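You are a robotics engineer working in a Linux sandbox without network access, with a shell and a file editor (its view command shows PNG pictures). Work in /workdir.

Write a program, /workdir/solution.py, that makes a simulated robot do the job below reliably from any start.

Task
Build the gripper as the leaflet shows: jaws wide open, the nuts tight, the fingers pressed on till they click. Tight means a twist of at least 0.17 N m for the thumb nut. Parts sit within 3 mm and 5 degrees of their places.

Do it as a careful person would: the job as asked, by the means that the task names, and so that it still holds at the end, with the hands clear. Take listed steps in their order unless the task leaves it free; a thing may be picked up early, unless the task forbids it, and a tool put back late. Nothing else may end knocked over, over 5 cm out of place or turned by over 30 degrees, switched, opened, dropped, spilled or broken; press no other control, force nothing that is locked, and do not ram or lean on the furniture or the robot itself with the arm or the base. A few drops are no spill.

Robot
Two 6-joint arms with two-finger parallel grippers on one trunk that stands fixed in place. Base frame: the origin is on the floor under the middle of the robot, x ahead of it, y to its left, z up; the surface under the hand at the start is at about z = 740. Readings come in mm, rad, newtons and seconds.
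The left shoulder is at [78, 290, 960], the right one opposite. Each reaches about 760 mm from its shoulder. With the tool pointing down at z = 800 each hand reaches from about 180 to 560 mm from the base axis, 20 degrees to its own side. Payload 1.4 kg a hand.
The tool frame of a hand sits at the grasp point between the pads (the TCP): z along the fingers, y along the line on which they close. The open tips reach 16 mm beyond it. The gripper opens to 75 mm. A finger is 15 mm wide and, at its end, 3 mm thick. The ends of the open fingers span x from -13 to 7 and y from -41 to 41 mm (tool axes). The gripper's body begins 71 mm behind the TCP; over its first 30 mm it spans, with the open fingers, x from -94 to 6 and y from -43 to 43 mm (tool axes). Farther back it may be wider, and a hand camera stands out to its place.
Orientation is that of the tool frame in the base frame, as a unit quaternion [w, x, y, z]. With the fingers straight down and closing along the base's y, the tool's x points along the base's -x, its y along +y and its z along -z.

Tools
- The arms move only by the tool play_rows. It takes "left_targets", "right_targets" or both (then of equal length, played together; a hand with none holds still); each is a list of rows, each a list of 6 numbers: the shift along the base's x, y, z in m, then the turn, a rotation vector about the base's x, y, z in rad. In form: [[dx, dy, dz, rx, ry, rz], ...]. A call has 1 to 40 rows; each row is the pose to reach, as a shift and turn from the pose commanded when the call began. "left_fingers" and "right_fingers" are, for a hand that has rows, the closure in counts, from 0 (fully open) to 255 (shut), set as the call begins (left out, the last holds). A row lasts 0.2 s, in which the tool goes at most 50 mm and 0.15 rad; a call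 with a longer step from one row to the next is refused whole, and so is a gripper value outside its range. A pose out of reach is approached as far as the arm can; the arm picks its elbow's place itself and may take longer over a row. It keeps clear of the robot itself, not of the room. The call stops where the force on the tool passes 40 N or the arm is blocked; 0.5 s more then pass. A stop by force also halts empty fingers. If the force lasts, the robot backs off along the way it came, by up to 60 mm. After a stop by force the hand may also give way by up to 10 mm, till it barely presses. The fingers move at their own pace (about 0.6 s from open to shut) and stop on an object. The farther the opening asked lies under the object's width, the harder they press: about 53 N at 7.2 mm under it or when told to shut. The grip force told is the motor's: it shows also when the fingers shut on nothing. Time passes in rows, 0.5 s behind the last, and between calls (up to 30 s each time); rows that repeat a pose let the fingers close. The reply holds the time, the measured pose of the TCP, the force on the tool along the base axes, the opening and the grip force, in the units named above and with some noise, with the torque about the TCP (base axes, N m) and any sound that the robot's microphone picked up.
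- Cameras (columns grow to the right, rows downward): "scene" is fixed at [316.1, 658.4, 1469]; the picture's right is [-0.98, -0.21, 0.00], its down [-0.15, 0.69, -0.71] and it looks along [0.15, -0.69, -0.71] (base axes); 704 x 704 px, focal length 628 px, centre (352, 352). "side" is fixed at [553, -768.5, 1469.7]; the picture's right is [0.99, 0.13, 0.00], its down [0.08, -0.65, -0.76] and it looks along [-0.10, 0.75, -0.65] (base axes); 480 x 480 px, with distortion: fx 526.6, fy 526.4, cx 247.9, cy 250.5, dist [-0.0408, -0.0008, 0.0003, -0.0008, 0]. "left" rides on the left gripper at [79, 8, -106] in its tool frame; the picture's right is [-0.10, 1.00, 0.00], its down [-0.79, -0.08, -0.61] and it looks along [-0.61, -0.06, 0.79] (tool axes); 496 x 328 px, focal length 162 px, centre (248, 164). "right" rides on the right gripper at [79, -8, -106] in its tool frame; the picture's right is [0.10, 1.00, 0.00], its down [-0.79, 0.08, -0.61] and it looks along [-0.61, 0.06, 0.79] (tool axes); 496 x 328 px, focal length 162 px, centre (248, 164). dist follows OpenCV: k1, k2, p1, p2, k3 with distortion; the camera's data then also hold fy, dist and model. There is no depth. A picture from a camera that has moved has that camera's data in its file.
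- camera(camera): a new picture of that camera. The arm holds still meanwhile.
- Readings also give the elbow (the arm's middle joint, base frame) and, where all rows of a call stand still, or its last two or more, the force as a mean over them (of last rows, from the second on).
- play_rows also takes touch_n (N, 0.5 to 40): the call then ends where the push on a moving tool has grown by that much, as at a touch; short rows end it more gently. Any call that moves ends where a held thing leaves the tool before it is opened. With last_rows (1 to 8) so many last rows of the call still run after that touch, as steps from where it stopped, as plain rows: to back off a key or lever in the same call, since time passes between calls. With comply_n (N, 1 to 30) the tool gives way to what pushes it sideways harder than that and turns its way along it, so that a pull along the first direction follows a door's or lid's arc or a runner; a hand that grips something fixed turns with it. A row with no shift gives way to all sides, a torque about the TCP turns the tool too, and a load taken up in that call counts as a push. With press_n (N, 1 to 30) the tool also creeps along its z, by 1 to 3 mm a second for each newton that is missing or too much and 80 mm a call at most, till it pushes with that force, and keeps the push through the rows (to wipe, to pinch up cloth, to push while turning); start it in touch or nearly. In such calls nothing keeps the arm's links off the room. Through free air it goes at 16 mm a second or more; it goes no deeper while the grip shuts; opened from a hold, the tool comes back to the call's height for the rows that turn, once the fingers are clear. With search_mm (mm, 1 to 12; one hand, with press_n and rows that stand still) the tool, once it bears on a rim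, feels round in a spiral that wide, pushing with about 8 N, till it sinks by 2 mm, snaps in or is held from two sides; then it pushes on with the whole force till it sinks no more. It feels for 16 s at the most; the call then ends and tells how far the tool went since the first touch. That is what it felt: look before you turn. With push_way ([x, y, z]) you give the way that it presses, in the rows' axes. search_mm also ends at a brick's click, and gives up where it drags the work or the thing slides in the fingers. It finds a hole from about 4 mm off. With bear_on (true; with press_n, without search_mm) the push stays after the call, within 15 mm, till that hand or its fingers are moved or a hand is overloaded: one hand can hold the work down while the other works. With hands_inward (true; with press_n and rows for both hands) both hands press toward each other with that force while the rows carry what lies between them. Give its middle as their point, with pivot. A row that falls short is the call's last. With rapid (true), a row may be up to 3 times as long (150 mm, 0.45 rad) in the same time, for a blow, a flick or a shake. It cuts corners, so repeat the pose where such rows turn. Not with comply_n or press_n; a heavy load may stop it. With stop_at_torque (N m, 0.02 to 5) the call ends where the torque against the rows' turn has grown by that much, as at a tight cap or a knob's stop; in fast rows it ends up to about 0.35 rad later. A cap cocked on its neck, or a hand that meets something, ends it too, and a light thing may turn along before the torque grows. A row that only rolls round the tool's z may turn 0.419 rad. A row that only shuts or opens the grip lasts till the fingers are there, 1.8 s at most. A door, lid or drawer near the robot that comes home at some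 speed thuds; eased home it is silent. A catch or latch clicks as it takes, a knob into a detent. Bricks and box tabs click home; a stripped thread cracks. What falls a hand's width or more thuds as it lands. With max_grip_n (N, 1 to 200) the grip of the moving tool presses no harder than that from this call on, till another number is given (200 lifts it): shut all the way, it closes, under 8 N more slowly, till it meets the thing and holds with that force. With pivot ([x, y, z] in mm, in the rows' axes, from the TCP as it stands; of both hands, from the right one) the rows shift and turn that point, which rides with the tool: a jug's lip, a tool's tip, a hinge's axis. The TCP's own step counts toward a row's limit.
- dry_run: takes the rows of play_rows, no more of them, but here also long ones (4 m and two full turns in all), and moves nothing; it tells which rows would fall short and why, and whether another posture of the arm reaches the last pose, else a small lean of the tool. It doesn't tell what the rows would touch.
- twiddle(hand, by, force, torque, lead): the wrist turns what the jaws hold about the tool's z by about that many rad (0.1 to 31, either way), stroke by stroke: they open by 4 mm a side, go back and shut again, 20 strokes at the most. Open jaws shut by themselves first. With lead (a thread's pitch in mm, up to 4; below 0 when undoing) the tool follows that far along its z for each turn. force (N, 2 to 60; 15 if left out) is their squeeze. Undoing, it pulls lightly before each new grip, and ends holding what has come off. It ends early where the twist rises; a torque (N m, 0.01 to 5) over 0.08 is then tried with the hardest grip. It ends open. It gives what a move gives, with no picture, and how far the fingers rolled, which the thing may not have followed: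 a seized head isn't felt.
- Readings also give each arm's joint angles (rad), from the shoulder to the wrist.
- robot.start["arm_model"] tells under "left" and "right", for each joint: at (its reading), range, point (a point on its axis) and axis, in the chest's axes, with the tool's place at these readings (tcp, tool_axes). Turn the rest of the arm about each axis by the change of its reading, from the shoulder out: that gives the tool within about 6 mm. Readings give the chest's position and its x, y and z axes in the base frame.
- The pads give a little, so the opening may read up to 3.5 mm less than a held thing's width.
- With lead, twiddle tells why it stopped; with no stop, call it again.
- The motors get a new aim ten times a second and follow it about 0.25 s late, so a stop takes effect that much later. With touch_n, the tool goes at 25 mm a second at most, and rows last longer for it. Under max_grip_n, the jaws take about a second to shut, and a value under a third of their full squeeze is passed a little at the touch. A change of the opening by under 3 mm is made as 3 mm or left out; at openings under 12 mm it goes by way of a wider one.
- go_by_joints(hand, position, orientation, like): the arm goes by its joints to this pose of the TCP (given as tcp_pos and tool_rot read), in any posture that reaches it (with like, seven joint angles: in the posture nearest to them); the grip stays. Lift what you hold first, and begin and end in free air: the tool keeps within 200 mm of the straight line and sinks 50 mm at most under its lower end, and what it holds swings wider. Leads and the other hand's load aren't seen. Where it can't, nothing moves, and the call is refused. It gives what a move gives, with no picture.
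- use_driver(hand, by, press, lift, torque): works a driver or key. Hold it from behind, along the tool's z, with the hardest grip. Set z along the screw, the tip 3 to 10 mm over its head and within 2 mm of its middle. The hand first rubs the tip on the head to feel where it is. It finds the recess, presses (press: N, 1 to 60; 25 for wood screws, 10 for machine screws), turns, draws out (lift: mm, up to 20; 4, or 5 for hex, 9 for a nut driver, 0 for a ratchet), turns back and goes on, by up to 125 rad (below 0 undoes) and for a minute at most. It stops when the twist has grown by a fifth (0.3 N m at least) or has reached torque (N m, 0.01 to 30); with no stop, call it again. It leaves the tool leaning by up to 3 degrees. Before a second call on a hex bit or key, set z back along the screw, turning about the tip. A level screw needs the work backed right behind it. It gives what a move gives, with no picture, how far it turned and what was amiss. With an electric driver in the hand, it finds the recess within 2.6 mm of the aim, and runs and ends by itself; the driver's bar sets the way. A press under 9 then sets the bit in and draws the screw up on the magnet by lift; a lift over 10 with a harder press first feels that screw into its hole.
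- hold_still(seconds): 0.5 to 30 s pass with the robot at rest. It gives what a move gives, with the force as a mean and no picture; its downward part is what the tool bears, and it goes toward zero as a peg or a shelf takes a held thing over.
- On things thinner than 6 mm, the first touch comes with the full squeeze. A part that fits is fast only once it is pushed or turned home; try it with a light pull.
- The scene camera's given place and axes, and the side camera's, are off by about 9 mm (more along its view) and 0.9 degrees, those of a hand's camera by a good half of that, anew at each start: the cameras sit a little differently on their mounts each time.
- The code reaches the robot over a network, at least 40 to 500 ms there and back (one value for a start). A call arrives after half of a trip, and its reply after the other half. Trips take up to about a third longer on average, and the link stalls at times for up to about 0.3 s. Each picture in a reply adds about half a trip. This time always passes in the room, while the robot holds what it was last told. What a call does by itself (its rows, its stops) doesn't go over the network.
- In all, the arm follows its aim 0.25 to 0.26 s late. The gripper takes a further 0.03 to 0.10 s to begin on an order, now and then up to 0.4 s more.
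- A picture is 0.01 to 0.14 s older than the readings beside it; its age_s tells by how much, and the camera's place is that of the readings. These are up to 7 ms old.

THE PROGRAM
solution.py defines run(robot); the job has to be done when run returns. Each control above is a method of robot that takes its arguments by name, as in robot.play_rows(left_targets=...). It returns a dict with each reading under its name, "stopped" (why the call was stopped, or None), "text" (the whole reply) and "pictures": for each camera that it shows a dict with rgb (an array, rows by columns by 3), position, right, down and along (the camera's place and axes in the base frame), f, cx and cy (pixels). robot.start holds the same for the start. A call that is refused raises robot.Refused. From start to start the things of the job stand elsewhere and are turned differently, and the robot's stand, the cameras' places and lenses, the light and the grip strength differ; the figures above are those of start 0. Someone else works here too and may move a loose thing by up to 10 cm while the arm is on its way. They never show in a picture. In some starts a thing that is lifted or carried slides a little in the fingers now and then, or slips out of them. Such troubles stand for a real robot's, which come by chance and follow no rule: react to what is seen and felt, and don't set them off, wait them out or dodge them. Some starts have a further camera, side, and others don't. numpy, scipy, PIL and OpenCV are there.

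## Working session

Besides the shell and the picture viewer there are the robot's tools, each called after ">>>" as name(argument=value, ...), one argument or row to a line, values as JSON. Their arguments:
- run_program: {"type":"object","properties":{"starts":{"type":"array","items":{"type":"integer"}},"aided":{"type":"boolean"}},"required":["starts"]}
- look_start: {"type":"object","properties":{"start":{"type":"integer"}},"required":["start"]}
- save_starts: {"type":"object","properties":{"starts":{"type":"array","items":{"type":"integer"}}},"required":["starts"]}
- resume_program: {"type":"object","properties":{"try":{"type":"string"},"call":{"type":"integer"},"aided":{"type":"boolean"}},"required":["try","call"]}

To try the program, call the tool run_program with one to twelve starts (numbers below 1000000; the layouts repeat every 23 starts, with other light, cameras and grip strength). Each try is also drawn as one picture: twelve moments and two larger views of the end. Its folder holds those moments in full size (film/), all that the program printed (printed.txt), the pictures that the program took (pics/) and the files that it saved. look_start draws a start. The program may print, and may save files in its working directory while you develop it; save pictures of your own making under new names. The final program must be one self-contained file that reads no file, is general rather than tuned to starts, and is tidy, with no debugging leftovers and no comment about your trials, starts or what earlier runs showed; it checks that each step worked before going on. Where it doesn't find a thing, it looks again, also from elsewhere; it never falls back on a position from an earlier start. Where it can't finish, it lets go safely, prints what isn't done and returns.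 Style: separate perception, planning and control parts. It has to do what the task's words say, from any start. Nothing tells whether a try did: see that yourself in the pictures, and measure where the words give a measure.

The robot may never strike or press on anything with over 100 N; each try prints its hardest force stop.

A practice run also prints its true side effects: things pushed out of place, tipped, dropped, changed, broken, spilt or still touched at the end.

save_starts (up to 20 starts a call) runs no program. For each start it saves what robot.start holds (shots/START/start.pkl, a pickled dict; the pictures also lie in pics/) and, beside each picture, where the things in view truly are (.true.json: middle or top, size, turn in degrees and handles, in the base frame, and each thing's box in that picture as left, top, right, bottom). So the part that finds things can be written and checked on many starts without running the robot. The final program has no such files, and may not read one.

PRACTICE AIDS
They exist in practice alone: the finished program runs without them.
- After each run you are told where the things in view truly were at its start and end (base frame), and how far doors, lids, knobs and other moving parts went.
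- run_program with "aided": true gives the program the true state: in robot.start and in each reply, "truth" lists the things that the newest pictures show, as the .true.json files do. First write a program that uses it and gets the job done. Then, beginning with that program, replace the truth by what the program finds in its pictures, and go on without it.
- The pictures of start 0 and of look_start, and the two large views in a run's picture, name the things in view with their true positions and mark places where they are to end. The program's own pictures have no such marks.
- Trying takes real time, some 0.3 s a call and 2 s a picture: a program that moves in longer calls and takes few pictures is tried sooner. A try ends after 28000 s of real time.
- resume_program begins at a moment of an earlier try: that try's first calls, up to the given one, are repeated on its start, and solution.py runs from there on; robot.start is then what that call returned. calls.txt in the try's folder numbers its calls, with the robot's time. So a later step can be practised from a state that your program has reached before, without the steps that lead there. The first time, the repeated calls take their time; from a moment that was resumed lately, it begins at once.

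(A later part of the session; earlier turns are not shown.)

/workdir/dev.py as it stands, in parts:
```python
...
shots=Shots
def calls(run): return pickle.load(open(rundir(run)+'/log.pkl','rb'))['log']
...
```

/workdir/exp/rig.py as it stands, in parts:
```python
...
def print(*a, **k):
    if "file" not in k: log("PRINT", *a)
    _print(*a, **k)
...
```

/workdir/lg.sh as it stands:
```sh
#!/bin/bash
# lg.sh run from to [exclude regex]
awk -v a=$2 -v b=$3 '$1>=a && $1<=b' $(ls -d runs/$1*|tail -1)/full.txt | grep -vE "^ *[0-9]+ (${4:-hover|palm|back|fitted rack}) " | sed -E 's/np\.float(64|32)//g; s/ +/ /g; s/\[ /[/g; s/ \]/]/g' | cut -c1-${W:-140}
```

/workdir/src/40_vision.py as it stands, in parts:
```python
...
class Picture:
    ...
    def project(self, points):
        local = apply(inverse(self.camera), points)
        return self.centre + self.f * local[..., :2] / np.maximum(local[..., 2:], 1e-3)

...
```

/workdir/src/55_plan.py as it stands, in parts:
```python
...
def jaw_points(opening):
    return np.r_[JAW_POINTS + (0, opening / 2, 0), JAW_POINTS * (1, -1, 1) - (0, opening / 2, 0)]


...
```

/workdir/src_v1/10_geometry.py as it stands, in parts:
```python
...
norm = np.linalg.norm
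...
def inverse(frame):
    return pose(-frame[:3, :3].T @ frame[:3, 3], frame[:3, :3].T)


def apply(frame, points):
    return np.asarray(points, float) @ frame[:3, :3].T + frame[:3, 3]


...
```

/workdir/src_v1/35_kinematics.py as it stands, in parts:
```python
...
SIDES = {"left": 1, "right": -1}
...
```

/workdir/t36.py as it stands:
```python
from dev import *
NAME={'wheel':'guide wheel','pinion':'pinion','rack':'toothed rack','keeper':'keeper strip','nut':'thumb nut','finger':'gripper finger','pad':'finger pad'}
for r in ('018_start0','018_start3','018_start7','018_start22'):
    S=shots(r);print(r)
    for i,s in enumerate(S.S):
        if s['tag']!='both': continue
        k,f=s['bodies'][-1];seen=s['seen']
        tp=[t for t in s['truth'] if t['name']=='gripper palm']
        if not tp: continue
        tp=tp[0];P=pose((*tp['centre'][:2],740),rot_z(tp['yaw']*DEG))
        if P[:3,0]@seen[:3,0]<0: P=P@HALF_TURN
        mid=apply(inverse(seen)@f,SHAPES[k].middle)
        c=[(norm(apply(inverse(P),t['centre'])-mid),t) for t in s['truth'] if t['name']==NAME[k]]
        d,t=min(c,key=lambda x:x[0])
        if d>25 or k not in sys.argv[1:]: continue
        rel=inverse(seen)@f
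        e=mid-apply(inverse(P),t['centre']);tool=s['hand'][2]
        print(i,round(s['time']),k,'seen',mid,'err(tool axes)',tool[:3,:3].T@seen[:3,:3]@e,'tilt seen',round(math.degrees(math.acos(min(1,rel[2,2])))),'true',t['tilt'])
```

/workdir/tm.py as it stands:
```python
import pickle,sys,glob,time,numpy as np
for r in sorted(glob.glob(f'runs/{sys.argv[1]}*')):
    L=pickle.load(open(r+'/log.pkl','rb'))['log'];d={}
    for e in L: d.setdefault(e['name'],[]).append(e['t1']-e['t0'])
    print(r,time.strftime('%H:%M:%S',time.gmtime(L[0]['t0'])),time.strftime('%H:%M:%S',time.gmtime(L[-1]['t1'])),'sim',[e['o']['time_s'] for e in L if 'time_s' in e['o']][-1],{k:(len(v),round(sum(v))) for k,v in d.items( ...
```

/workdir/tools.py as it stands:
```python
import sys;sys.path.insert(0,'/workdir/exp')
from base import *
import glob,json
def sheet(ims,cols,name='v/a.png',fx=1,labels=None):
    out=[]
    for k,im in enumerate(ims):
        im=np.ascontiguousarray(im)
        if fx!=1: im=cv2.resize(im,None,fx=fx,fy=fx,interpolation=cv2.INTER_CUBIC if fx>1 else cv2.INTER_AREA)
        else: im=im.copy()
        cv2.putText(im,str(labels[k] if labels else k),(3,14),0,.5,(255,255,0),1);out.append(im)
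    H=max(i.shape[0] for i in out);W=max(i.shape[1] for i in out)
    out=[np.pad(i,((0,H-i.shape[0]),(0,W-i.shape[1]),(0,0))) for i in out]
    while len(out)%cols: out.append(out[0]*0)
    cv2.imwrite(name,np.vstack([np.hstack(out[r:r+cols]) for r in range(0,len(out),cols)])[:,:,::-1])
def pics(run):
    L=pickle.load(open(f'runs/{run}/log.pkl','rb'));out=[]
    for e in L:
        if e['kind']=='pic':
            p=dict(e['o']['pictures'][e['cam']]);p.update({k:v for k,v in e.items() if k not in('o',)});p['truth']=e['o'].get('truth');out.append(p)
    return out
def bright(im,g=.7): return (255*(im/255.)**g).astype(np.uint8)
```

```bash
cd /workdir && python3 t36.py wheel pinion rack keeper finger | cut -c1-150; for a in "0 358 384" "22 299 330"; do set -- $a; ./lg.sh 018_start$1 $2 $3 "palm|back|fitted|pic|stroke"; done
```

```text
018_start0
49 319 wheel seen [ 23.685 -45.789  53.515] err(tool axes) [ 0.801 -0.082  0.464] tilt seen 1 true 1
52 349 wheel seen [26.492 46.579 52.007] err(tool axes) [ 0.231 -0.094 -0.012] tilt seen 1 true 0
55 376 wheel seen [-31.743 -48.298  59.137] err(tool axes) [ 0.31  -0.045 -0.23 ] tilt seen 2 true 1
59 407 wheel seen [-28.885  46.177  54.158] err(tool axes) [-0.017  0.568 -0.171] tilt seen 1 true 0
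64 475 pinion seen [-0.289 -0.367 39.405] err(tool axes) [ 0.53  -0.254 -0.411] tilt seen 0 true 0
65 478 pinion seen [-2.32  -0.172 33.647] err(tool axes) [ 0.645 -0.626 -0.656] tilt seen 0 true 1
70 525 rack seen [ -8.258 -23.956  51.933] err(tool axes) [-0.296 -0.266  0.095] tilt seen 0 true 0
73 549 rack seen [ 8.478 23.426 50.158] err(tool axes) [ 1.28   0.296 -1.278] tilt seen 1 true 1
74 553 rack seen [ 9.282 23.847 42.544] err(tool axes) [ 2.029 -0.115 -1.755] tilt seen 1 true 1
77 595 keeper seen [ 0.67  48.252 50.742] err(tool axes) [ 0.38  -0.74  -0.749] tilt seen 1 true 1
78 598 keeper seen [ 1.038 48.454 43.667] err(tool axes) [ 0.745 -0.952 -0.668] tilt seen 0 true 0
81 630 keeper seen [ -0.542 -48.031  53.475] err(tool axes) [ 0.863  0.028 -1.342] tilt seen 0 true 1
018_start3
15 109 wheel seen [-26.107  41.756  54.198] err(tool axes) [-0.611  0.882  0.794] tilt seen 1 true 1
18 141 wheel seen [26.816 44.096 52.763] err(tool axes) [-0.597  0.199  1.291] tilt seen 1 true 1
21 180 wheel seen [-25.218 -47.033  54.267] err(tool axes) [-0.745  0.401  1.674] tilt seen 1 true 0
24 213 wheel seen [ 32.504 -50.261  63.678] err(tool axes) [-1.617  0.415  2.507] tilt seen 3 true 1
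29 285 pinion seen [ 0.665 -2.718 42.514] err(tool axes) [-0.897  0.652  0.488] tilt seen 1 true 1
32 321 rack seen [-10.285 -25.192  51.378] err(tool axes) [ 0.215  0.301 -0.379] tilt seen 0 true 1
37 391 rack seen [ 9.173 23.608 52.678] err(tool axes) [ 1.332  0.318 -0.666] tilt seen 1 true 1
38 396 rack seen [11.208 25.636 42.556] err(tool axes) [ 1.622 -0.329 -1.542] tilt seen 1 true 0
41 438 keeper seen [ 0.434 43.482 53.896] err(tool axes) [ 0.638  0.934 -0.917] tilt seen 1 true 0
46 498 keeper seen [  0.095 -47.902  54.414] err(tool axes) [-1.76   0.916  0.904] tilt seen 1 true 0
47 502 keeper seen [ -2.951 -44.609  41.826] err(tool axes) [-2.295  0.288  1.589] tilt seen 2 true 1
48 506 keeper seen [ -0.607 -47.359  43.096] err(tool axes) [-1.661  0.136  0.227] tilt seen 1 true 2
49 511 keeper seen [ -0.997 -46.697  42.585] err(tool axes) [-2.07   0.387  0.819] tilt seen 1 true 1
50 515 keeper seen [ -0.115 -44.811  42.688] err(tool axes) [-2.121  0.459  0.739] tilt seen 0 true 2
018_start7
25 210 wheel seen [-25.107 -46.801  53.187] err(tool axes) [-0.109  0.317  0.809] tilt seen 1 true 1
28 243 wheel seen [-27.779  43.662  49.53 ] err(tool axes) [0.124 0.078 1.469] tilt seen 1 true 1
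31 276 wheel seen [ 28.617 -46.898  54.115] err(tool axes) [0.217 0.205 0.869] tilt seen 0 true 0
35 312 wheel seen [27.813 46.362 51.823] err(tool axes) [0.181 0.083 0.098] tilt seen 1 true 0
38 346 pinion seen [ 0.932 -0.177 41.587] err(tool axes) [0.151 0.091 0.384] tilt seen 1 true 1
41 381 rack seen [ 7.215 69.347 37.106] err(tool axes) [ 1.366 -0.344 -4.142] tilt seen 13 true 19
42 386 rack seen [12.391 54.335 59.657] err(tool axes) [-0.192  0.701 -3.761] tilt seen 4 true 7
43 390 rack seen [13.416 52.304 59.038] err(tool axes) [ 0.154 -0.321 -3.113] tilt seen 2 true 5
44 394 rack seen [13.409 52.025 59.033] err(tool axes) [-0.558  0.727 -3.242] tilt seen 3 true 5
45 399 rack seen [12.971 53.137 59.291] err(tool axes) [ 0.319  0.207 -3.306] tilt seen 3 true 6
46 404 rack seen [13.257 52.322 59.065] err(tool axes) [ 0.543 -0.353 -3.042] tilt seen 3 true 5
47 408 rack seen [12.347 53.976 58.918] err(tool axes) [-0.035 -0.567 -2.028] tilt seen 4 true 7
50 440 rack seen [ 5.286 23.078 51.631] err(tool axes) [0.053 0.617 0.364] tilt seen 1 true 0
53 483 rack seen [-16.376 -22.007  49.288] err(tool axes) [ 0.025  0.41  -0.304] tilt seen 0 true 1
56 531 keeper seen [  5.304 -51.422  54.509] err(tool axes) [ 0.644 -1.171 -1.518] tilt seen 0 true 2
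59 574 keeper seen [ 1.52  45.493 53.875] err(tool axes) [ 0.715 -0.991 -1.879] tilt seen 0 true 1
018_start22
28 186 wheel seen [25.339 45.944 53.859] err(tool axes) [-0.12   0.51   0.138] tilt seen 1 true 0
31 216 wheel seen [ 25.144 -45.865  52.497] err(tool axes) [-0.393  0.594  1.509] tilt seen 1 true 0
34 247 wheel seen [-28.694  46.046  54.649] err(tool axes) [ 0.478 -0.416  0.163] tilt seen 1 true 0
39 290 wheel seen [-28.875 -45.215  52.821] err(tool axes) [-0.649 -0.282  1.189] tilt seen 1 true 1
42 320 pinion seen [-2.676  0.965 48.479] err(tool axes) [ 1.274  0.257 -1.167] tilt seen 1 true 1
45 352 rack seen [ 8.258 26.242 50.908] err(tool axes) [ 0.714 -0.11   0.078] tilt seen 1 true 1
50 416 rack seen [-11.184 -23.337  54.684] err(tool axes) [ 0.397  0.13  -0.693] tilt seen 1 true 1
51 420 rack seen [ -4.456 -25.858  41.897] err(tool axes) [ 0.091 -0.226 -0.897] tilt seen 0 true 1
55 472 keeper seen [-0.319 47.934 53.518] err(tool axes) [ 0.503 -0.946  0.471] tilt seen 1 true 0
58 507 keeper seen [  1.8   -45.923  54.193] err(tool axes) [ 0.875 -0.056 -1.286] tilt seen 1 true 1
96 1522 finger seen [57.04  12.461 85.19 ] err(tool axes) [ 0.529 -1.268  0.784] tilt seen 1 true 0
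103 1630 finger seen [-56.573 -12.277  88.634] err(tool axes) [ 0.648 -0.786 -0.692] tilt seen 0 true 0
 358 -- checkpoint 160 ['wheel'] cpu 30
 358 == wheel right 0.78 tilt [15, 15] 20 [584.7 -335.1 740.] [390.4 -14.8 752.]
 364 hover [0.53 0.35 -0.31 -0.19 -0.11 -0.04]
 364 part wheel 1.0 80 [-0.6 -4.1 -0.7 -0.1 -0. -0.]
 368 landed -1.54 [1.8 -0.6 -0.5] [-2. 0.4 4.7]
 369 closed 18.8 20
 376 hover [1.2 -0.2 1.8 0.1 -0.1 0.]
 376 load 0.1 58 [1.3 0. 0.1 -0. -0.3 0.]
 376 slid? 0.94 47 [-4.6 -0. -3.2 0. -1.6 -0.]
 379 peck [-0.1 -0.5 1.4 -0.2 0.3 0.2] [0.1 0.7 1.]
 380 lowered 6 [0.45 -0.74 -0.9 -0.09 -0.22 0.15] [-0.6 -0.1 11.]
 384 -- checkpoint 173 ['wheel'] cpu 32
 384 == wheel right 2.84 tilt [25, 25] 20 [605.4 -74.1 740.] [344.5 -95.1 752.]
 299 -- checkpoint 133 ['pinion'] cpu 31
 299 == pinion right 2.13 tilt [25, 25] 34 [613.1 -102. 740.] [345.7 3.7 752.]
 303 hover [1.8 -0.7 -5.2 -0.1 0.4 -0.1]
 303 part pinion 0.96 185 [3.2 0.9 1. 0. -0.2 0.7]
 308 landed -1.73 [2. -0.6 -1.] [-0.3 -1.2 7.]
 311 landed -0.01 [-1.5 0.4 0.7] [0.1 -0.8 6.6]
 313 closed 32.5 34
 320 hover [2.3 -0.1 -0.4 -0. -0.1 -0.]
 320 load 0.34 150 [-1.4 0. -0.2 0. 0.2 -0.]
 320 slid? 0.99 146 [-2.8 -0.2 -7.3 -0. -1. -0.]
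 323 peck [0.7 1.4 1.5 0.5 -0.3 0.] [1.1 -0.8 1.2]
 324 lowered 6 [-0.5 -2.8 -0.3 -0.6 0.3 -0.1] [-1.1 -2.4 10.7]
 328 -- checkpoint 147 ['rack'] cpu 33
 328 == rack right 0.06 tilt [0, 0] 9.6 [503. -93.3 740.] [337.5 -21. 752.]
```

```bash
cd /workdir && grep -l "twiddle\|search_mm\|rapid" runs/*/solution.py exp/*.py; python3 tm.py 018; ./lg.sh 018_start22 515 760 "palm|pic|fitted" | head -60
```

```text
runs/008_start1/solution.py
runs/008_start7/solution.py
runs/012_start3/solution.py
runs/013_start3/solution.py
runs/014_start3/solution.py
runs/015_start3/solution.py
runs/016_start3/solution.py
runs/017_start3/solution.py
runs/018_start0/solution.py
runs/018_start22/solution.py
runs/018_start3/solution.py
runs/018_start7/solution.py
exp/e3.py
exp/e5.py
runs/018_start0 19:35:35 20:32:54 sim 1816.4 {'go_by_joints': (15, 15), 'play_rows': (517, 3189), 'camera': (141, 149)} own 85
runs/018_start22 19:35:36 20:33:38 sim 1763.1 {'go_by_joints': (10, 9), 'play_rows': (538, 3260), 'camera': (126, 129)} own 84
runs/018_start3 19:35:37 20:30:50 sim 1743.6 {'go_by_joints': (7, 8), 'play_rows': (426, 2952), 'camera': (112, 176)} own 178
runs/018_start7 19:35:36 20:00:38 sim 1015.5 {'go_by_joints': (4, 5), 'play_rows': (268, 1237), 'camera': (107, 173)} own 87
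 515 -- checkpoint 234 ['nut'] cpu 47
 515 == nut right 0.0 tilt [0, 0] 24 [347.2 -262.2 740.] [318.2 -41.9 770.7]
 521 hover [0.46 0.32 -0.77 -0.09 0.2 -0.23]
 521 part nut 0.97 91 [-1.3 0.6 -0.5 0. 0. 0.]
 524 landed -0.33 [2.4 -0. 0.] [-1.2 0.3 8.5]
 527 landed 0.3 [0.65 -0.62 0.] [-0.2 0.4 7.4]
 528 closed 22.2 24
 536 hover [-0.7 0.2 -1.5 0.1 0.2 0.2]
 536 load 0.92 52 [0.18 -0.09 -0.03 0.02 -0.48 0.]
 539 peck [0.5 2.3 8.8 0.6 0.1 -0.] [-2.5 -1.2 8.3]
 539 load 0.92 53 [0.02 0.02 -0.04 0.03 -0.38 0.]
 539 seen [0.9 2.6 9.7 0.2 0.1 0.]
 543 peck [0.7 0.1 7. 0.1 -0.4 -0.2] [-0.8 -1.3 6.]
 543 load 0.77 52 [-0.08 -0.01 -0.02 0.03 -0.34 0.]
 543 seen [0.6 0.7 6.9 -0.3 -0.6 -0.3]
 549 first turn [0.5 -1.4 6.3 -2. 1.1 171.4] [1.5 1.3 3.8] [0.01 -0.07 0.05]
 553 -- checkpoint 251 ['nut'] cpu 50
 562 hover [0.7 -0.2 -1. -0.1 0.2 -0.1]
 566 back [-1. 0.9 0.3 0.1 0.1 -0.1]
 574 stroke 36.2 [-1.2 -0.4 -1.6] [1.9 1.6 3.7] [-0.06 -0.04 0.06] 23.0
 582 back [0.6 1.1 1.8 0.3 0.2 -0.6]
 591 stroke 35.63 [-1.2 -0.1 -1.3] [1.3 0.5 3.2] [0.05 -0.11 0.08] 23.0
 598 back [0.7 1.2 2.6 0.6 0. -0.4]
 607 stroke 35.05 [-0.99 -0.4 -0.19] [1. 1.9 3.5] [0. -0.05 0.04] 23.0
 615 back [-0. 1.1 1.5 0.3 0.2 -0.5]
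 624 stroke 34.48 [-0.8 -0.6 -1.8] [0.7 1.3 4.4] [0. -0.09 0.02] 22.4
 626 -- checkpoint 270 ['nut'] cpu 51
 635 hover [0.2 -0.4 -1.1 -0.2 0. 0.]
 638 back [-0.35 -0.1 0.94 0.12 0.23 -0.23]
 647 stroke 33.91 [-1.3 0.4 -1.] [2.1 2. 3.6] [-0.03 -0.03 0.06] 22.6
 654 back [-0.6 0.8 2.2 0.5 0.1 -0.2]
 663 stroke 33.34 [-0.9 -1.1 -0.6] [1.2 1.8 5.2] [0.04 -0.04 0.03] 22.6
 671 back [1.2 1.7 2.5 0.5 0.2 -0.4]
 680 stroke 32.76 [-0.8 -0.4 -1.1] [1.3 0.4 5.1] [-0.06 -0.03 0.03] 22.6
 687 back [0.2 0.2 1.9 0.2 0.3 -0.5]
 696 stroke 32.19 [-1. 0.1 -1.7] [1. 0.3 3.7] [0.06 -0.05 0.06] 23.0
 698 -- checkpoint 289 ['nut'] cpu 51
 707 hover [-1. 0.9 -1. -0. 0.1 -0.]
 710 back [0.1 0. 1.2 0.1 0.3 -0.1]
 720 stroke 31.62 [-1.5 0.8 -1.4] [2.4 0.8 3.7] [0.05 -0.09 0.03] 23.0
 728 back [0.1 -0.5 2.6 0.3 0.2 -0.7]
 736 STOP 298 play_rows stopped in row 21 (right hand): the torque grew by the amount asked; the commanded pose is now the measured on
 736 stroke 31.04 [-0.8 -0.3 -1.1] [-0.9 0.5 -1.7] [-0.07 0.03 -0.13] 22.6
 741 back [-1.2 1.6 1.7 0.2 0.2 -0.3]
 748 twists [0.17 0.23 0.23 0.28] [-0.4 1.1 -0.4] [1.8 0.9 8.]
 753 -- checkpoint 311 ['nut'] cpu 53
 753 == nut right 0.0 tilt [0, 0] 24 [403. -290.6 740.] [317.2 50.7 770.7]
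 759 hover [-0.2 -0.8 1.6 -0.2 0. 0.2]
 759 part nut 0.94 89 [0.31 -0.72 -0.41 -0.01 -0.02 0.]
```

```bash
cd /workdir && grep -n "twiddle\|search_mm\|rapid" exp/*.py | cut -c1-200; grep -n "twiddle" runs/01[2-7]*/solution.py | cut -c1-200 | head; cat runs/008_start1/printed.txt | cut -c1-220 | head -50
```

```text
exp/e3.py:17:                g.path(h,Ts,**({'rapid':True} if big else {}));g.log[-1].update(name=name,q=q,pi=pi)
exp/e5.py:74:            o = H.robot.twiddle(hand=arm.name, by=by, lead=1.0, torque=0.22); arm.read(o); arm.guess_command()
exp/e5.py:75:            log('twiddle', by, rel(), arm.force, arm.torque, arm.opening, arm.joints[5]); keep('tw', arm.picture(), arm=arm.name, bodies=[('palm', palm)])
exp/e5.py:103:        arm.follow(path, rapid=True); log('back', displacement(at(a, max(0, height[0])), arm.tool()) * U, truth())
runs/012_start3/solution.py:1484:            o = H.robot.twiddle(hand=arm.name, by=by, lead=1.0, torque=0.22); arm.read(o); arm.guess_command()
runs/012_start3/solution.py:1485:            log('twiddle', by, rel(), arm.force, arm.torque, arm.opening, arm.joints[5]); keep('tw', arm.picture(), arm=arm.name, bodies=[('palm', palm)])
runs/013_start3/solution.py:1484:            o = H.robot.twiddle(hand=arm.name, by=by, lead=1.0, torque=0.22); arm.read(o); arm.guess_command()
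runs/013_start3/solution.py:1485:            log('twiddle', by, rel(), arm.force, arm.torque, arm.opening, arm.joints[5]); keep('tw', arm.picture(), arm=arm.name, bodies=[('palm', palm)])
runs/014_start3/solution.py:1495:            o = H.robot.twiddle(hand=arm.name, by=by, lead=1.0, torque=0.22); arm.read(o); arm.guess_command()
runs/014_start3/solution.py:1496:            log('twiddle', by, rel(), arm.force, arm.torque, arm.opening, arm.joints[5]); keep('tw', arm.picture(), arm=arm.name, bodies=[('palm', palm)])
runs/015_start3/solution.py:1499:            o = H.robot.twiddle(hand=arm.name, by=by, lead=1.0, torque=0.22); arm.read(o); arm.guess_command()
runs/015_start3/solution.py:1500:            log('twiddle', by, rel(), arm.force, arm.torque, arm.opening, arm.joints[5]); keep('tw', arm.picture(), arm=arm.name, bodies=[('palm', palm)])
runs/016_start3/solution.py:1502:            o = H.robot.twiddle(hand=arm.name, by=by, lead=1.0, torque=0.22); arm.read(o); arm.guess_command()
runs/016_start3/solution.py:1503:            log('twiddle', by, rel(), arm.force, arm.torque, arm.opening, arm.joints[5]); keep('tw', arm.picture(), arm=arm.name, bodies=[('palm', palm)])
```

```bash
cd /workdir && for r in 012 013 014 015 016 017; do echo == $r; cat runs/${r}_start3/printed.txt runs/${r}_start3/full.txt 2>/dev/null | grep -iE "twiddle|rolled|back" | sed -E 's/np\.float(64|32)//g; s/ +/ /g' | cut -c1-260 | head -8; done; sed -n 90,125p exp/e5.py
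```

```text
== 012
Traceback (most recent call last):
== 013
 467 STOP twiddle the grip shut on nothing
 467 call 168 twiddle {'fingers rolled': 1.745, 'strokes': 2}
 467 twiddle 6 [ 8.88 -3.49 13.35 0.17 1.31 82.44] [0.07 0.34 0.36] [-0.05 -0.02 0.01] 0.0 -1.32
 470 STOP twiddle the jaws are shut, and hold nothing
 470 call 170 twiddle {'fingers rolled': 0.0, 'strokes': 0}
 470 twiddle 12 [ 8.79 -3.44 13.26 0.19 1.31 82.44] [0.21 0.23 0.28] [-0.01 0.01 0. ] 0.0 -1.32
 474 STOP twiddle the jaws are shut, and hold nothing
 474 call 172 twiddle {'fingers rolled': 0.0, 'strokes': 0}
== 014
 538 call 187 twiddle {'fingers rolled': 6.004, 'strokes': 4}
 538 twiddle 6 [ 6.29 -2.93 0.34 1.5 0.48 -155.48] [1.51 1.99 0.41] [-0.02 0. 0.02] 36.9 0.84
 604 STOP twiddle the grip shut on nothing
 604 call 189 twiddle {'fingers rolled': 7.156, 'strokes': 4}
 604 twiddle 12 [ 16.71 -5.04 10.37 0.58 -1.71 -27.89] [ 1.97 2.15 -0.11] [ 0.08 -0.04 -0.14] 33.3 -1.22
Traceback (most recent call last):
== 015
 510 back [-0.18 3.37 3.08 0.62 -0.16 0.05] [([346.0, 68.0, 760.0], 115.0), ([293.0, 73.0, 782.0], -8.0)]
 523 back [-0.87 -0.1 2.09 0.25 -0.24 -0.94] [([346.0, 68.0, 760.0], 115.0), ([293.0, 73.0, 782.0], 161.0)]
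 536 back [-0.67 0.5 2.25 0.34 -0.16 -1.08] [([346.0, 68.0, 760.0], 115.0), ([293.0, 73.0, 781.0], -32.0)]
 549 back [-0.67 0.49 2.37 0.14 -0.03 -0.87] [([346.0, 68.0, 760.0], 115.0), ([293.0, 73.0, 780.0], 134.0)]
 562 back [ 1.09 2.36 1.61 0.6 -0.29 -0.17] [([346.0, 68.0, 760.0], 115.0), ([293.0, 73.0, 780.0], -62.0)]
 574 back [-0.51 4.57 6.29 1.72 0.12 -3.83] [([298.0, 118.0, 760.0], -147.0), ([301.0, 64.0, 779.0], -165.0)]
 583 back [-13.04 -5.84 0.22 -1.87 1.41 -1.25] [([243.0, 131.0, 760.0], -90.0), ([290.0, 104.0, 779.0], 179.0)]
 596 back [ 4.66 8.18 9.85 1.41 -2.3 -1.53] [([242.0, 129.0, 760.0], -91.0), ([287.0, 101.0, 779.0], 129.0)]
== 016
 510 back [-0.38 2.18 4.2 0.3 -0.25 0.09] [([346.0, 68.0, 760.0], 115.0), ([293.0, 73.0, 782.0], -8.0)]
 517 back [ 2.43 0.05 -1.55 0.07 -0.11 5.88] [([346.0, 68.0, 760.0], 115.0), ([293.0, 74.0, 782.0], -15.0)]
 568 back [-1.18 -1.64 -0.91 -0.31 0.18 -0.2 ] [([346.0, 68.0, 760.0], 115.0), ([293.0, 73.0, 782.0], -62.0)]
== 017
 510 back [-0.38 2.18 4.2 0.3 -0.25 0.09] [([346.0, 68.0, 760.0], 115.0), ([293.0, 73.0, 782.0], -8.0)]
 526 back [ 0.02 2.09 1.49 0.51 -0.22 -0.23] [([346.0, 68.0, 760.0], 115.0), ([293.0, 73.0, 782.0], 164.0)]
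 543 back [ 3.87 -4.87 8.93 -0.71 -0.75 -1.49] [([346.0, 68.0, 760.0], 115.0), ([293.0, 73.0, 781.0], -14.0)]
 559 back [ 0.8 1.88 2.34 0.45 -0.35 -0.45] [([346.0, 68.0, 760.0], 115.0), ([293.0, 74.0, 781.0], 165.0)]
 576 back [ 0.17 1.57 1.97 0.34 -0.12 -0.57] [([346.0, 68.0, 760.0], 115.0), ([293.0, 74.0, 780.0], -29.0)]
 592 back [ 4.73 -6.2 9.16 -0.85 -0.92 -1.35] [([346.0, 68.0, 760.0], 115.0), ([293.0, 74.0, 779.0], 157.0)]
 608 back [ 1.07 1.53 0.82 0.23 -0.31 -0.47] [([346.0, 69.0, 760.0], 114.0), ([293.0, 74.0, 779.0], -34.0)]
 625 back [-0.11 2.15 1.29 0.4 -0.05 -0.42] [([346.0, 69.0, 760.0], 115.0), ([293.0, 74.0, 778.0], 138.0)]
        arm.picture(); return [(x['centre'], x['yaw']) for x in H.robot.truth if x['name'] == 'gripper palm' or x['name'] == 'thumb nut' and x['centre'][2] > 760]
    def grip(a, push, force):
        path = arm.reachable([at(a, max(0, height[0]))] * 7)
        arm.follow(path, 0, pushes=[0] * 4 + [push] * 3, max_grip_n=force)
    def stroke(a, b, push=0, step=.135, **kw):
        rolls = np.r_[np.linspace(a, b, 2 + int((b - a) / step))[1:], b]
        path = arm.reachable([at(r, max(0, height[0] - (r - a) / 6.28)) for r in rolls]); height[0] -= (b - a) / 6.28
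        ok = arm.follow(path, pushes=[push] * len(path), **kw)
        log('fwd', b, displacement(at(b, max(0, height[0])), arm.tool()) * U, arm.force, arm.torque, 'lag', 1000 * (backward(arm.side, arm.command) - arm.joints)[5], arm.opening, H.robot.last['right_finger_force'])
        return ok
    def back(b, a):
        arm.set_jaws(31); arm.get_in_step()
        path = arm.reachable([at(r, max(0, height[0])) for r in np.r_[np.linspace(b, a, 2 + int((b - a) / .25)), a]])
        arm.follow(path, rapid=True); log('back', displacement(at(a, max(0, height[0])), arm.tool()) * U, truth())
    def roll(): return wrap(heading(at(0, 0)[:, 0]) - heading(arm.tool()[:, 0]))
    back(-1.8, -1.8)
    for i in range(12):
        grip(-1.8, 8, 20)
        if not stroke(-1.8, 1.8, 8, stop_at_torque=.15):
            arm.in_step = False; log('roll', roll(), truth())
            if i > 5: break
        back(roll(), -1.8)
    checkpoint(H, H.robot); back(roll(), -1.0); a = -1.0
    for push, n, force in ((15, 8, 20), (20, 14, 200)):
        grip(a, push, force)
        for i in range(n):
            stroke(a, a + .04, push, .02); a += .04
            if i % 2: log(truth())
    back(a, a)
    part.pose = slot; W.fitted.append(part); H.load.width = 26; H.let_go(arm)
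    for a in H.arms: a.in_step = False
def main(robot):
    H = restore(robot, RESUME) if RESUME else setup(robot); W = H.world
    if H.load: nut_test(H)
    for p in W.fitted:
        if p.kind == 'keeper': p.pose[2, 3] = 24.7
```

```bash
cd /workdir && cat > t37.py <<'E'
from dev import *
ims=[];L=[]
for r,I in (('018_start0',(85,86,92,94,104,115)),('018_start3',(56,58,101,104,107)),('018_start7',(71,72,76,81,90)),('018_start22',(61,62,79,86,106,107,108,116))):
    S=shots(r)
    for i in I:
        s=S[i];p=s['pic']
        if s['tag'] not in('both','load'): print(r,i,s['tag']);continue
        sh,f=s['B'][-1];c=p.project(apply(f,sh.middle)).astype(int)
        ims.append(cv2.resize(bright(p.rgb[c[1]-32:c[1]+32,c[0]-32:c[0]+32],.7),None,fx=4,fy=4,interpolation=cv2.INTER_CUBIC));L.append(f'{r[9:]} {i}')
sheet(ims,6,labels=L)
E
python3 t37.py
```

```text
018_start0 86 verify
018_start0 104 screw
018_start7 90 look
```

View /workdir/v/a.png

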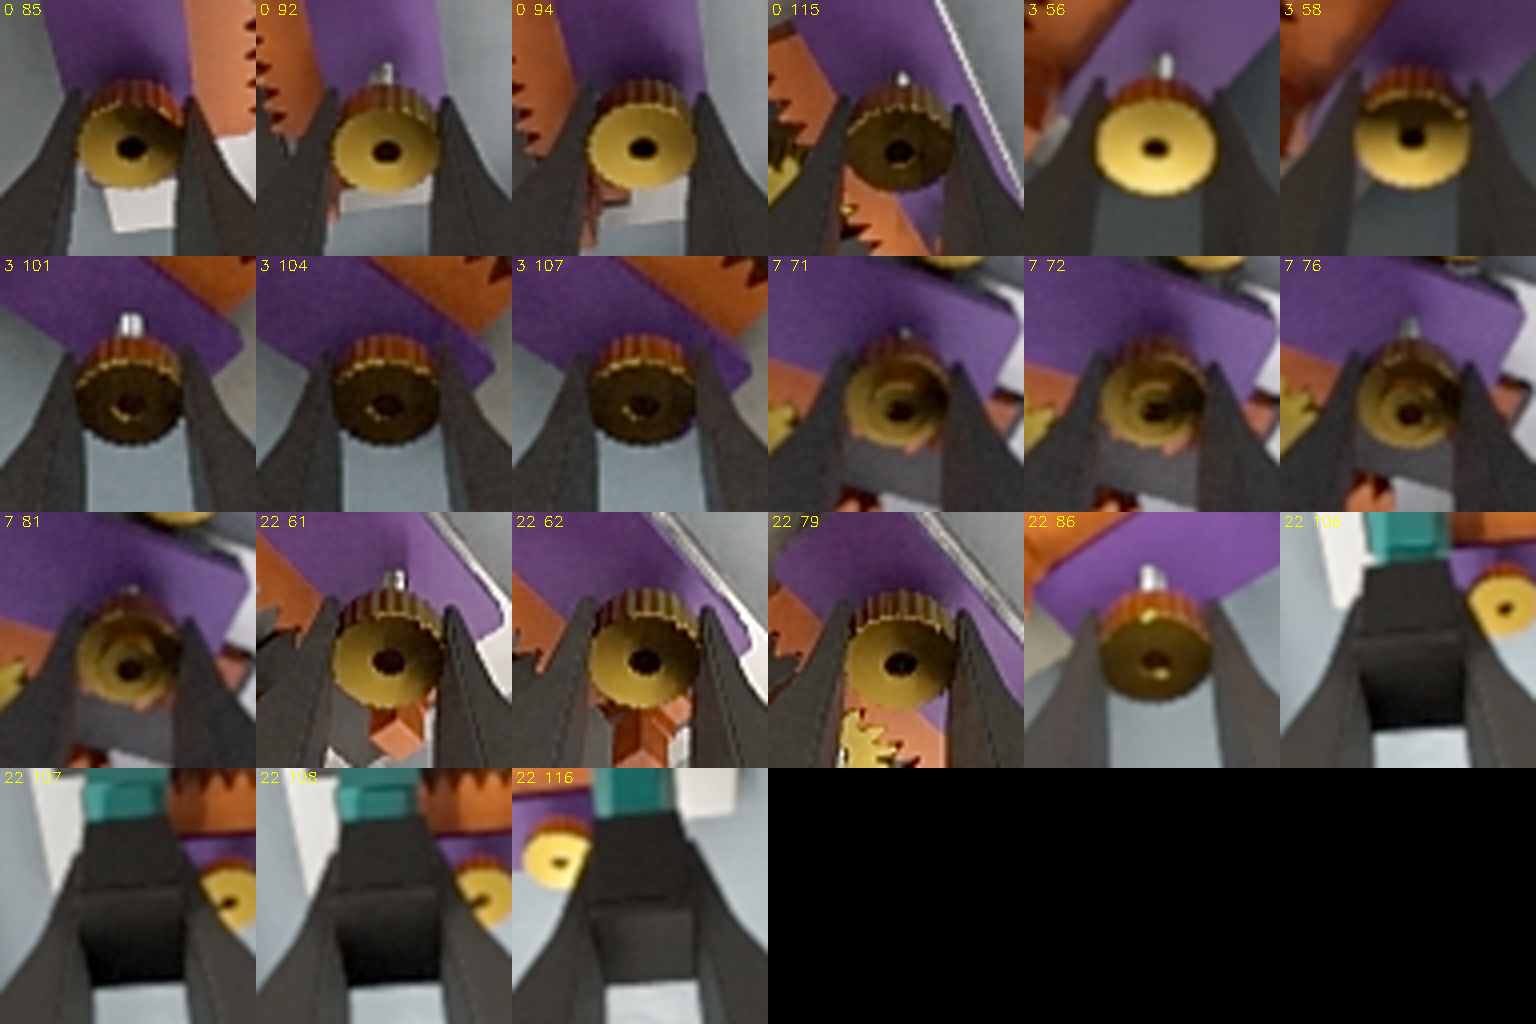

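```bash
cd /workdir && cat > t38.py <<'E'
from dev import *
for r,I in (('018_start22',(41,42,43)),('018_start3',(23,24,25)),('018_start0',(54,55))):
  S=shots(r)
  for i in I:
    s=S[i];sh,f=s['B'][-1];side,op,tool=s['hand']
    j=apply(tool,jaw_points(op))
    print(r,i,s['tag'],s['n'],s['bodies'][-1][0],'jaw low',j[:,2].min(),'part',f[:3,3],'rel',apply(inverse(tool),f[:3,3]),[ (t['centre'],t['tilt']) for t in s['truth'] if t['name']==('pinion' if '22' in r else 'guide wheel') and norm(np.array(t['centre'])-f[:3,3])<30])
C=calls('018_start22')
for c in C[134:147]: print(c['n'],c['name'],c['o'].get('time_s'),c['o'].get('right_tcp_pos'),c['o'].get('right_ft_force'),c['o'].get('right_grip_width'),c['o'].get('heard'))
E
python3 t38.py
```

```text
018_start22 41 part 135 stand jaw low 784.7800120514659 part [ 520.112 -214.511  740.   ] rel [138.118 -70.3     4.205] []
018_start22 42 both 141 pinion jaw low 782.1684133818927 part [347.976   3.044 782.202] rel [ 9.789 -0.191 13.713] [([359.0, 0.0, 788.0], 1)]
018_start22 43 verify 147 stand jaw low 805.3270682953 part [ 520.112 -214.511  740.   ] rel [  79.096 -277.84    49.779] []
018_start3 23 part 76 stand jaw low 786.0013303949241 part [ 529.835 -178.274  740.   ] rel [124.713  45.121   1.961] []
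018_start3 24 both 81 wheel jaw low 799.3278818605147 part [374.222 118.987 797.48 ] rel [ 1.403 -0.005 20.622] [([378.0, 116.0, 805.0], 1)]
018_start3 25 verify 87 stand jaw low 806.5779534652584 part [ 529.835 -178.274  740.   ] rel [ 276.393 -181.444  -54.868] []
018_start0 54 part 162 stand jaw low 789.5532646052491 part [ 552.537 -196.204  740.   ] rel [ 45.757 138.742  55.86 ] []
018_start0 55 both 167 wheel jaw low 793.7099105391882 part [395.558 -14.95  793.105] rel [-0.119 -0.038 17.962] [([392.0, -15.0, 799.0], 1)]
135 camera None None None None None
136 play_rows 307.9 [619.0, -111.1, 758.2] [-0.3, -1.2, 7.0] 47.9 None
137 play_rows 311.4 [622.3, -108.8, 758.2] [0.1, -0.8, 6.6] 48.1 None
138 play_rows 313.1 [627.6, -107.8, 765.9] [-0.1, -0.3, 0.4] 32.5 None
139 play_rows 314.5 [630.3, -106.7, 819.3] [-1.3, -0.5, 0.0] 32.5 None
140 play_rows 320.0 [356.8, 5.3, 801.0] [0.1, 0.0, 1.5] 32.5 None
141 camera None None None None None
142 play_rows 323.3 [353.6, 5.3, 771.8] [1.1, -0.8, 1.2] 32.5 None
143 play_rows 324.5 [353.8, 4.0, 770.0] [-1.1, -2.4, 10.7] 32.5 None
144 play_rows 325.8 [353.4, 6.0, 771.6] [-2.1, -1.7, 2.3] 41.4 None
145 play_rows 327.0 [356.3, 9.2, 825.4] [-0.4, 0.0, -1.7] 41.4 None
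146 play_rows 328.2 [355.6, 8.2, 824.7] [0.2, 0.5, -0.2] 75.0 None
147 camera None None None None None
```

```bash
cd /workdir && cat > t38.py <<'E'
from dev import *
np.set_printoptions(precision=1)
for r in ('018_start22','018_start3','018_start0','018_start7'):
  C=calls(r);print(r)
  for a,c in zip(C,C[1:]):
    for h in SIDES:
      if c['kw'].get(h+'_fingers')==255 and len(c['kw'][h+'_targets'])==3 and h+'_tcp_pos' in a['o']:
        d=np.array(c['o'][h+'_tcp_pos'])-a['o'][h+'_tcp_pos'];dq=1000*(np.array(c['o'][h+'_joint angles'])-a['o'][h+'_joint angles'])
        if norm(d)>2: print(c['n'],round(c['o']['time_s']),'d',d,'dq',dq[[0,1,3,4,5,6]],'q',np.array(c['o'][h+'_joint angles'])[[1,3,4]],'F',a['o'][h+'_ft_force'],'row',np.array(c['kw'][h+'_targets'][0])*1000,c['o'][h+'_grip_width'])
E
python3 t38.py
```

```text
018_start22
91 211 d [0.1 0.1 2.1] dq [ 0. -4. -4.  5.  2.  0.] q [0.9 1.3 0.8] F [-0.8, 0.2, 6.2] row [  6.8  -4.4  21.7   0.1 -32.5   3.1] 18.8
105 241 d [1.4 0.5 1.9] dq [ 0. -4.  1. -5.  0. -1.] q [1.2 0.9 0.6] F [-0.5, -1.2, 7.6] row [  8.7  -1.9  29.8   6.2 -31.9   3.2] 18.8
124 283 d [ 0.4 -1.5  1.8] dq [-3. -2. -2.  4. -2.  0.] q [1.2 0.8 1.1] F [-2.4, 0.3, 5.2] row [  6.2  -2.4  27.3   1.4 -28.9  -0.7] 18.8
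138 313 d [5.3 1.  7.7] dq [ -4.  -3. -18.   0.  -1.   0.] q [1.3 0.6 0.7] F [0.1, -0.8, 6.6] row [  8.1   0.5  32.   11.6 -27.2   4.8] 32.5
171 386 d [ 3.9 -1.3  9.7] dq [  2.  -7. -21.  10.   2.   0.] q [1.2 0.8 0.6] F [-1.2, 0.1, 1.1] row [  5.5  -3.1  18.6  -2.5 -26.3   6.2] 10.8
392 1007 d [-1.4 -2.7  1.5] dq [-4. -2.  0.  7.  9.  0.] q [1.2 0.9 1.1] F [0.1, 0.7, 6.5] row [  7.1  -2.8  25.7   5.8 -33.2   2.7] 22.2
469 1258 d [-2.7  1.   1.5] dq [ 0. -4.  0. 14.  0. -3.] q [1.3 0.7 1.1] F [-4.3, 0.7, 3.6] row [  5.7  -3.   25.4   1.4 -27.7   2.6] 22.4
542 1490 d [3.2 1.4 2.5] dq [  0.  -2.  -2. -12.   2.   0.] q [0.8 1.7 0. ] F [-3.9, -0.2, 7.3] row [  6.2  -0.1  22.5  -3.4 -21.    2.6] 15.2
575 1563 d [-0.5  0.4  4.9] dq [ -2. -16.  17.  -3.  -3.   0.] q [1.3 0.6 0.7] F [1.1, 0.8, 7.3] row [  5.5  -2.7  27.3 -11.9 -23.5  10.7] 41.6
615 1658 d [0.4 1.4 1.6] dq [-2. -3. -2.  7.  3. -5.] q [0.7 1.7 0.6] F [-0.3, -1.0, 7.4] row [  7.7  -2.9  18.8   7.1 -25.4   0.2] 18.2
646 1714 d [ 1.  -2.   4.9] dq [  1.  -4. -11.   9.   0.   0.] q [1.3 0.7 1. ] F [-0.1, -0.3, 7.3] row [  3.2  -5.2  26.4  -6.3 -25.    3.9] 18.2
018_start3
52 133 d [-0.6 -2.   1. ] dq [-2. -4.  3.  6.  5.  0.] q [1.3 0.7 1.1] F [1.1, -0.4, 5.5] row [  6.5   3.5  25.3  26.5 -15.3   6.5] 18.5
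65 169 d [-3.  -1.8  1.2] dq [-2. -4.  2. 16. -2. -2.] q [1.3 0.7 1.1] F [-0.5, -1.1, 4.6] row [  7.6   2.4  26.2  24.1 -28.2   5.2] 18.7
78 206 d [ 5.3 -1.7 10.7] dq [ -2.  -5. -26.  12.   7.  -1.] q [1.3 0.6 0.6] F [-4.1, -0.9, 4.3] row [  7.4  -0.2  30.2   9.  -28.7   8.4] 18.5
94 250 d [2.7 0.2 2.2] dq [ 0.  4. -7. -7.  5. -1.] q [1.4 0.6 0.3] F [-7.1, -2.8, 3.8] row [  3.7  -1.1  22.7   0.2 -13.1   9.1] 32.8
221 592 d [ 0.2 -2.1  1.1] dq [-2. -2. -1.  0.  8. -2.] q [0.8 1.6 0.7] F [-0.1, -0.2, 6.0] row [  8.   -0.4  19.4  14.8 -27.3   5.1] 22.4
403 1235 d [-0.3 -1.6  1.3] dq [-2. -4.  0.  2.  5.  2.] q [1.  1.2 0.9] F [0.3, -0.3, 5.0] row [  8.7  -2.9  22.1  -0.4 -31.3   5.8] 22.4
417 1279 d [ 0.4 -2.   1.6] dq [-2. -3.  0.  2.  7.  2.] q [0.8 1.6 0.7] F [1.0, -0.4, 6.4] row [  8.6   0.2  19.2  13.  -26.8   5.8] 22.4
431 1323 d [ 0.9 -1.9  1.3] dq [-2. -4.  0.  1.  5.  0.] q [0.8 1.6 0.7] F [-0.3, -0.2, 6.7] row [  7.8  -0.9  19.1   8.9 -25.2   5.3] 22.4
518 1644 d [-0.7 -2.4  2.8] dq [-1. -5.  1.  5.  9. -2.] q [1.2 0.8 0.8] F [-1.9, 0.0, 4.7] row [  6.6  -2.6  29.4   0.2 -28.1   6.5] 22.9
529 1678 d [-1.5  0.7  1.4] dq [-1. -2.  0. 10. -4. -4.] q [1.2 0.8 1.1] F [-0.8, 0.4, 4.3] row [  5.5  -4.8  28.4 -12.4 -28.4   5.1] 22.6
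018_start0
164 369 d [ 4.  -2.3  4.9] dq [ -1.   0. -19.   7.   7.   0.] q [1.2 0.9 0.8] F [-2.0, 0.4, 4.7] row [  6.   -2.   26.2   1.9 -25.2   8.5] 18.8
179 400 d [1.8 0.2 1.5] dq [ 0. -2.  0. -7.  2. -2.] q [1.2 0.8 0.6] F [-4.5, -1.8, 5.2] row [  6.6   2.2  30.6  10.6 -24.8   7.3] 18.8
538 1435 d [ 3.2 -0.9  1.1] dq [-4.  3. -9. -7.  0. -2.] q [1.4 0.5 0.6] F [-2.4, -0.7, 5.1] row [  8.8   0.2  33.7   7.7 -32.8   8.2] 22.7
554 1466 d [ 0.2 -2.1  0.5] dq [-2. -2. -2.  0. 10. -1.] q [0.9 1.5 0.8] F [0.4, 1.1, 5.5] row [  8.8  -0.9  19.8   9.  -24.3   6. ] 22.7
641 1743 d [2.5 1.6 0.1] dq [ -2.   5.   0. -17.   1.  -2.] q [ 0.4  2.6 -0.4] F [-7.8, 2.3, 14.8] row [  2.5  -0.4  12.  -15.5 -10.6   8.7] 21.1
018_start7
73 202 d [-0.1 -1.8  1.1] dq [ 0. -2.  0.  2.  9.  0.] q [0.9 1.5 0.8] F [-0.4, 0.4, 5.0] row [  6.8  -3.9  20.3   2.1 -27.   -0.9] 18.5
86 235 d [-1.2 -2.2  1.5] dq [ 0. -3.  0.  0. 12.  0.] q [1.  1.2 0.9] F [-1.5, -0.2, 5.1] row [  5.8  -5.7  23.3  -6.7 -28.3   1.2] 18.5
99 269 d [-1.1 -2.7  1.3] dq [-2. -5.  3.  0.  9. -1.] q [1.3 0.7 1.1] F [0.5, 0.2, 6.3] row [  6.2  -4.6  27.6  -4.  -30.1   1.7] 18.8
114 306 d [ 3.1 -0.3  1.6] dq [ -2.  -2.   2. -12.   0.  -1.] q [1.2 0.8 0.5] F [-3.3, -2.0, 6.1] row [  6.9   1.   32.2  13.4 -19.8   8.9] 18.8
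127 338 d [-0.2 -2.5  1.5] dq [-2. -4.  1. -1. 11. -2.] q [1.2 0.8 0.7] F [-0.7, -0.3, 5.8] row [  6.9  -4.   29.6  -1.4 -29.5   3.8] 32.7
229 598 d [-2.7 -0.8  0.6] dq [ 0. -2.  0. 11. 14.  0.] q [0.5 2.2 0.4] F [-1.5, -0.4, 10.8] row [  3.4  -4.5  15.1  -7.2 -17.2   1. ] 22.4
281 738 d [ 0.  -2.6  0.9] dq [-1. -3. -2.  4. 11. -2.] q [0.8 1.5 0.7] F [0.0, 0.2, 6.3] row [  7.7  -1.   23.1  13.  -28.4   0.7] 22.4
307 800 d [ 0.5 -2.1  1. ] dq [-2. -4.  0.  4.  7. -2.] q [0.8 1.5 0.7] F [-0.6, -0.2, 6.7] row [  7.4   0.   23.6   9.1 -24.2  -1.1] 22.4
```

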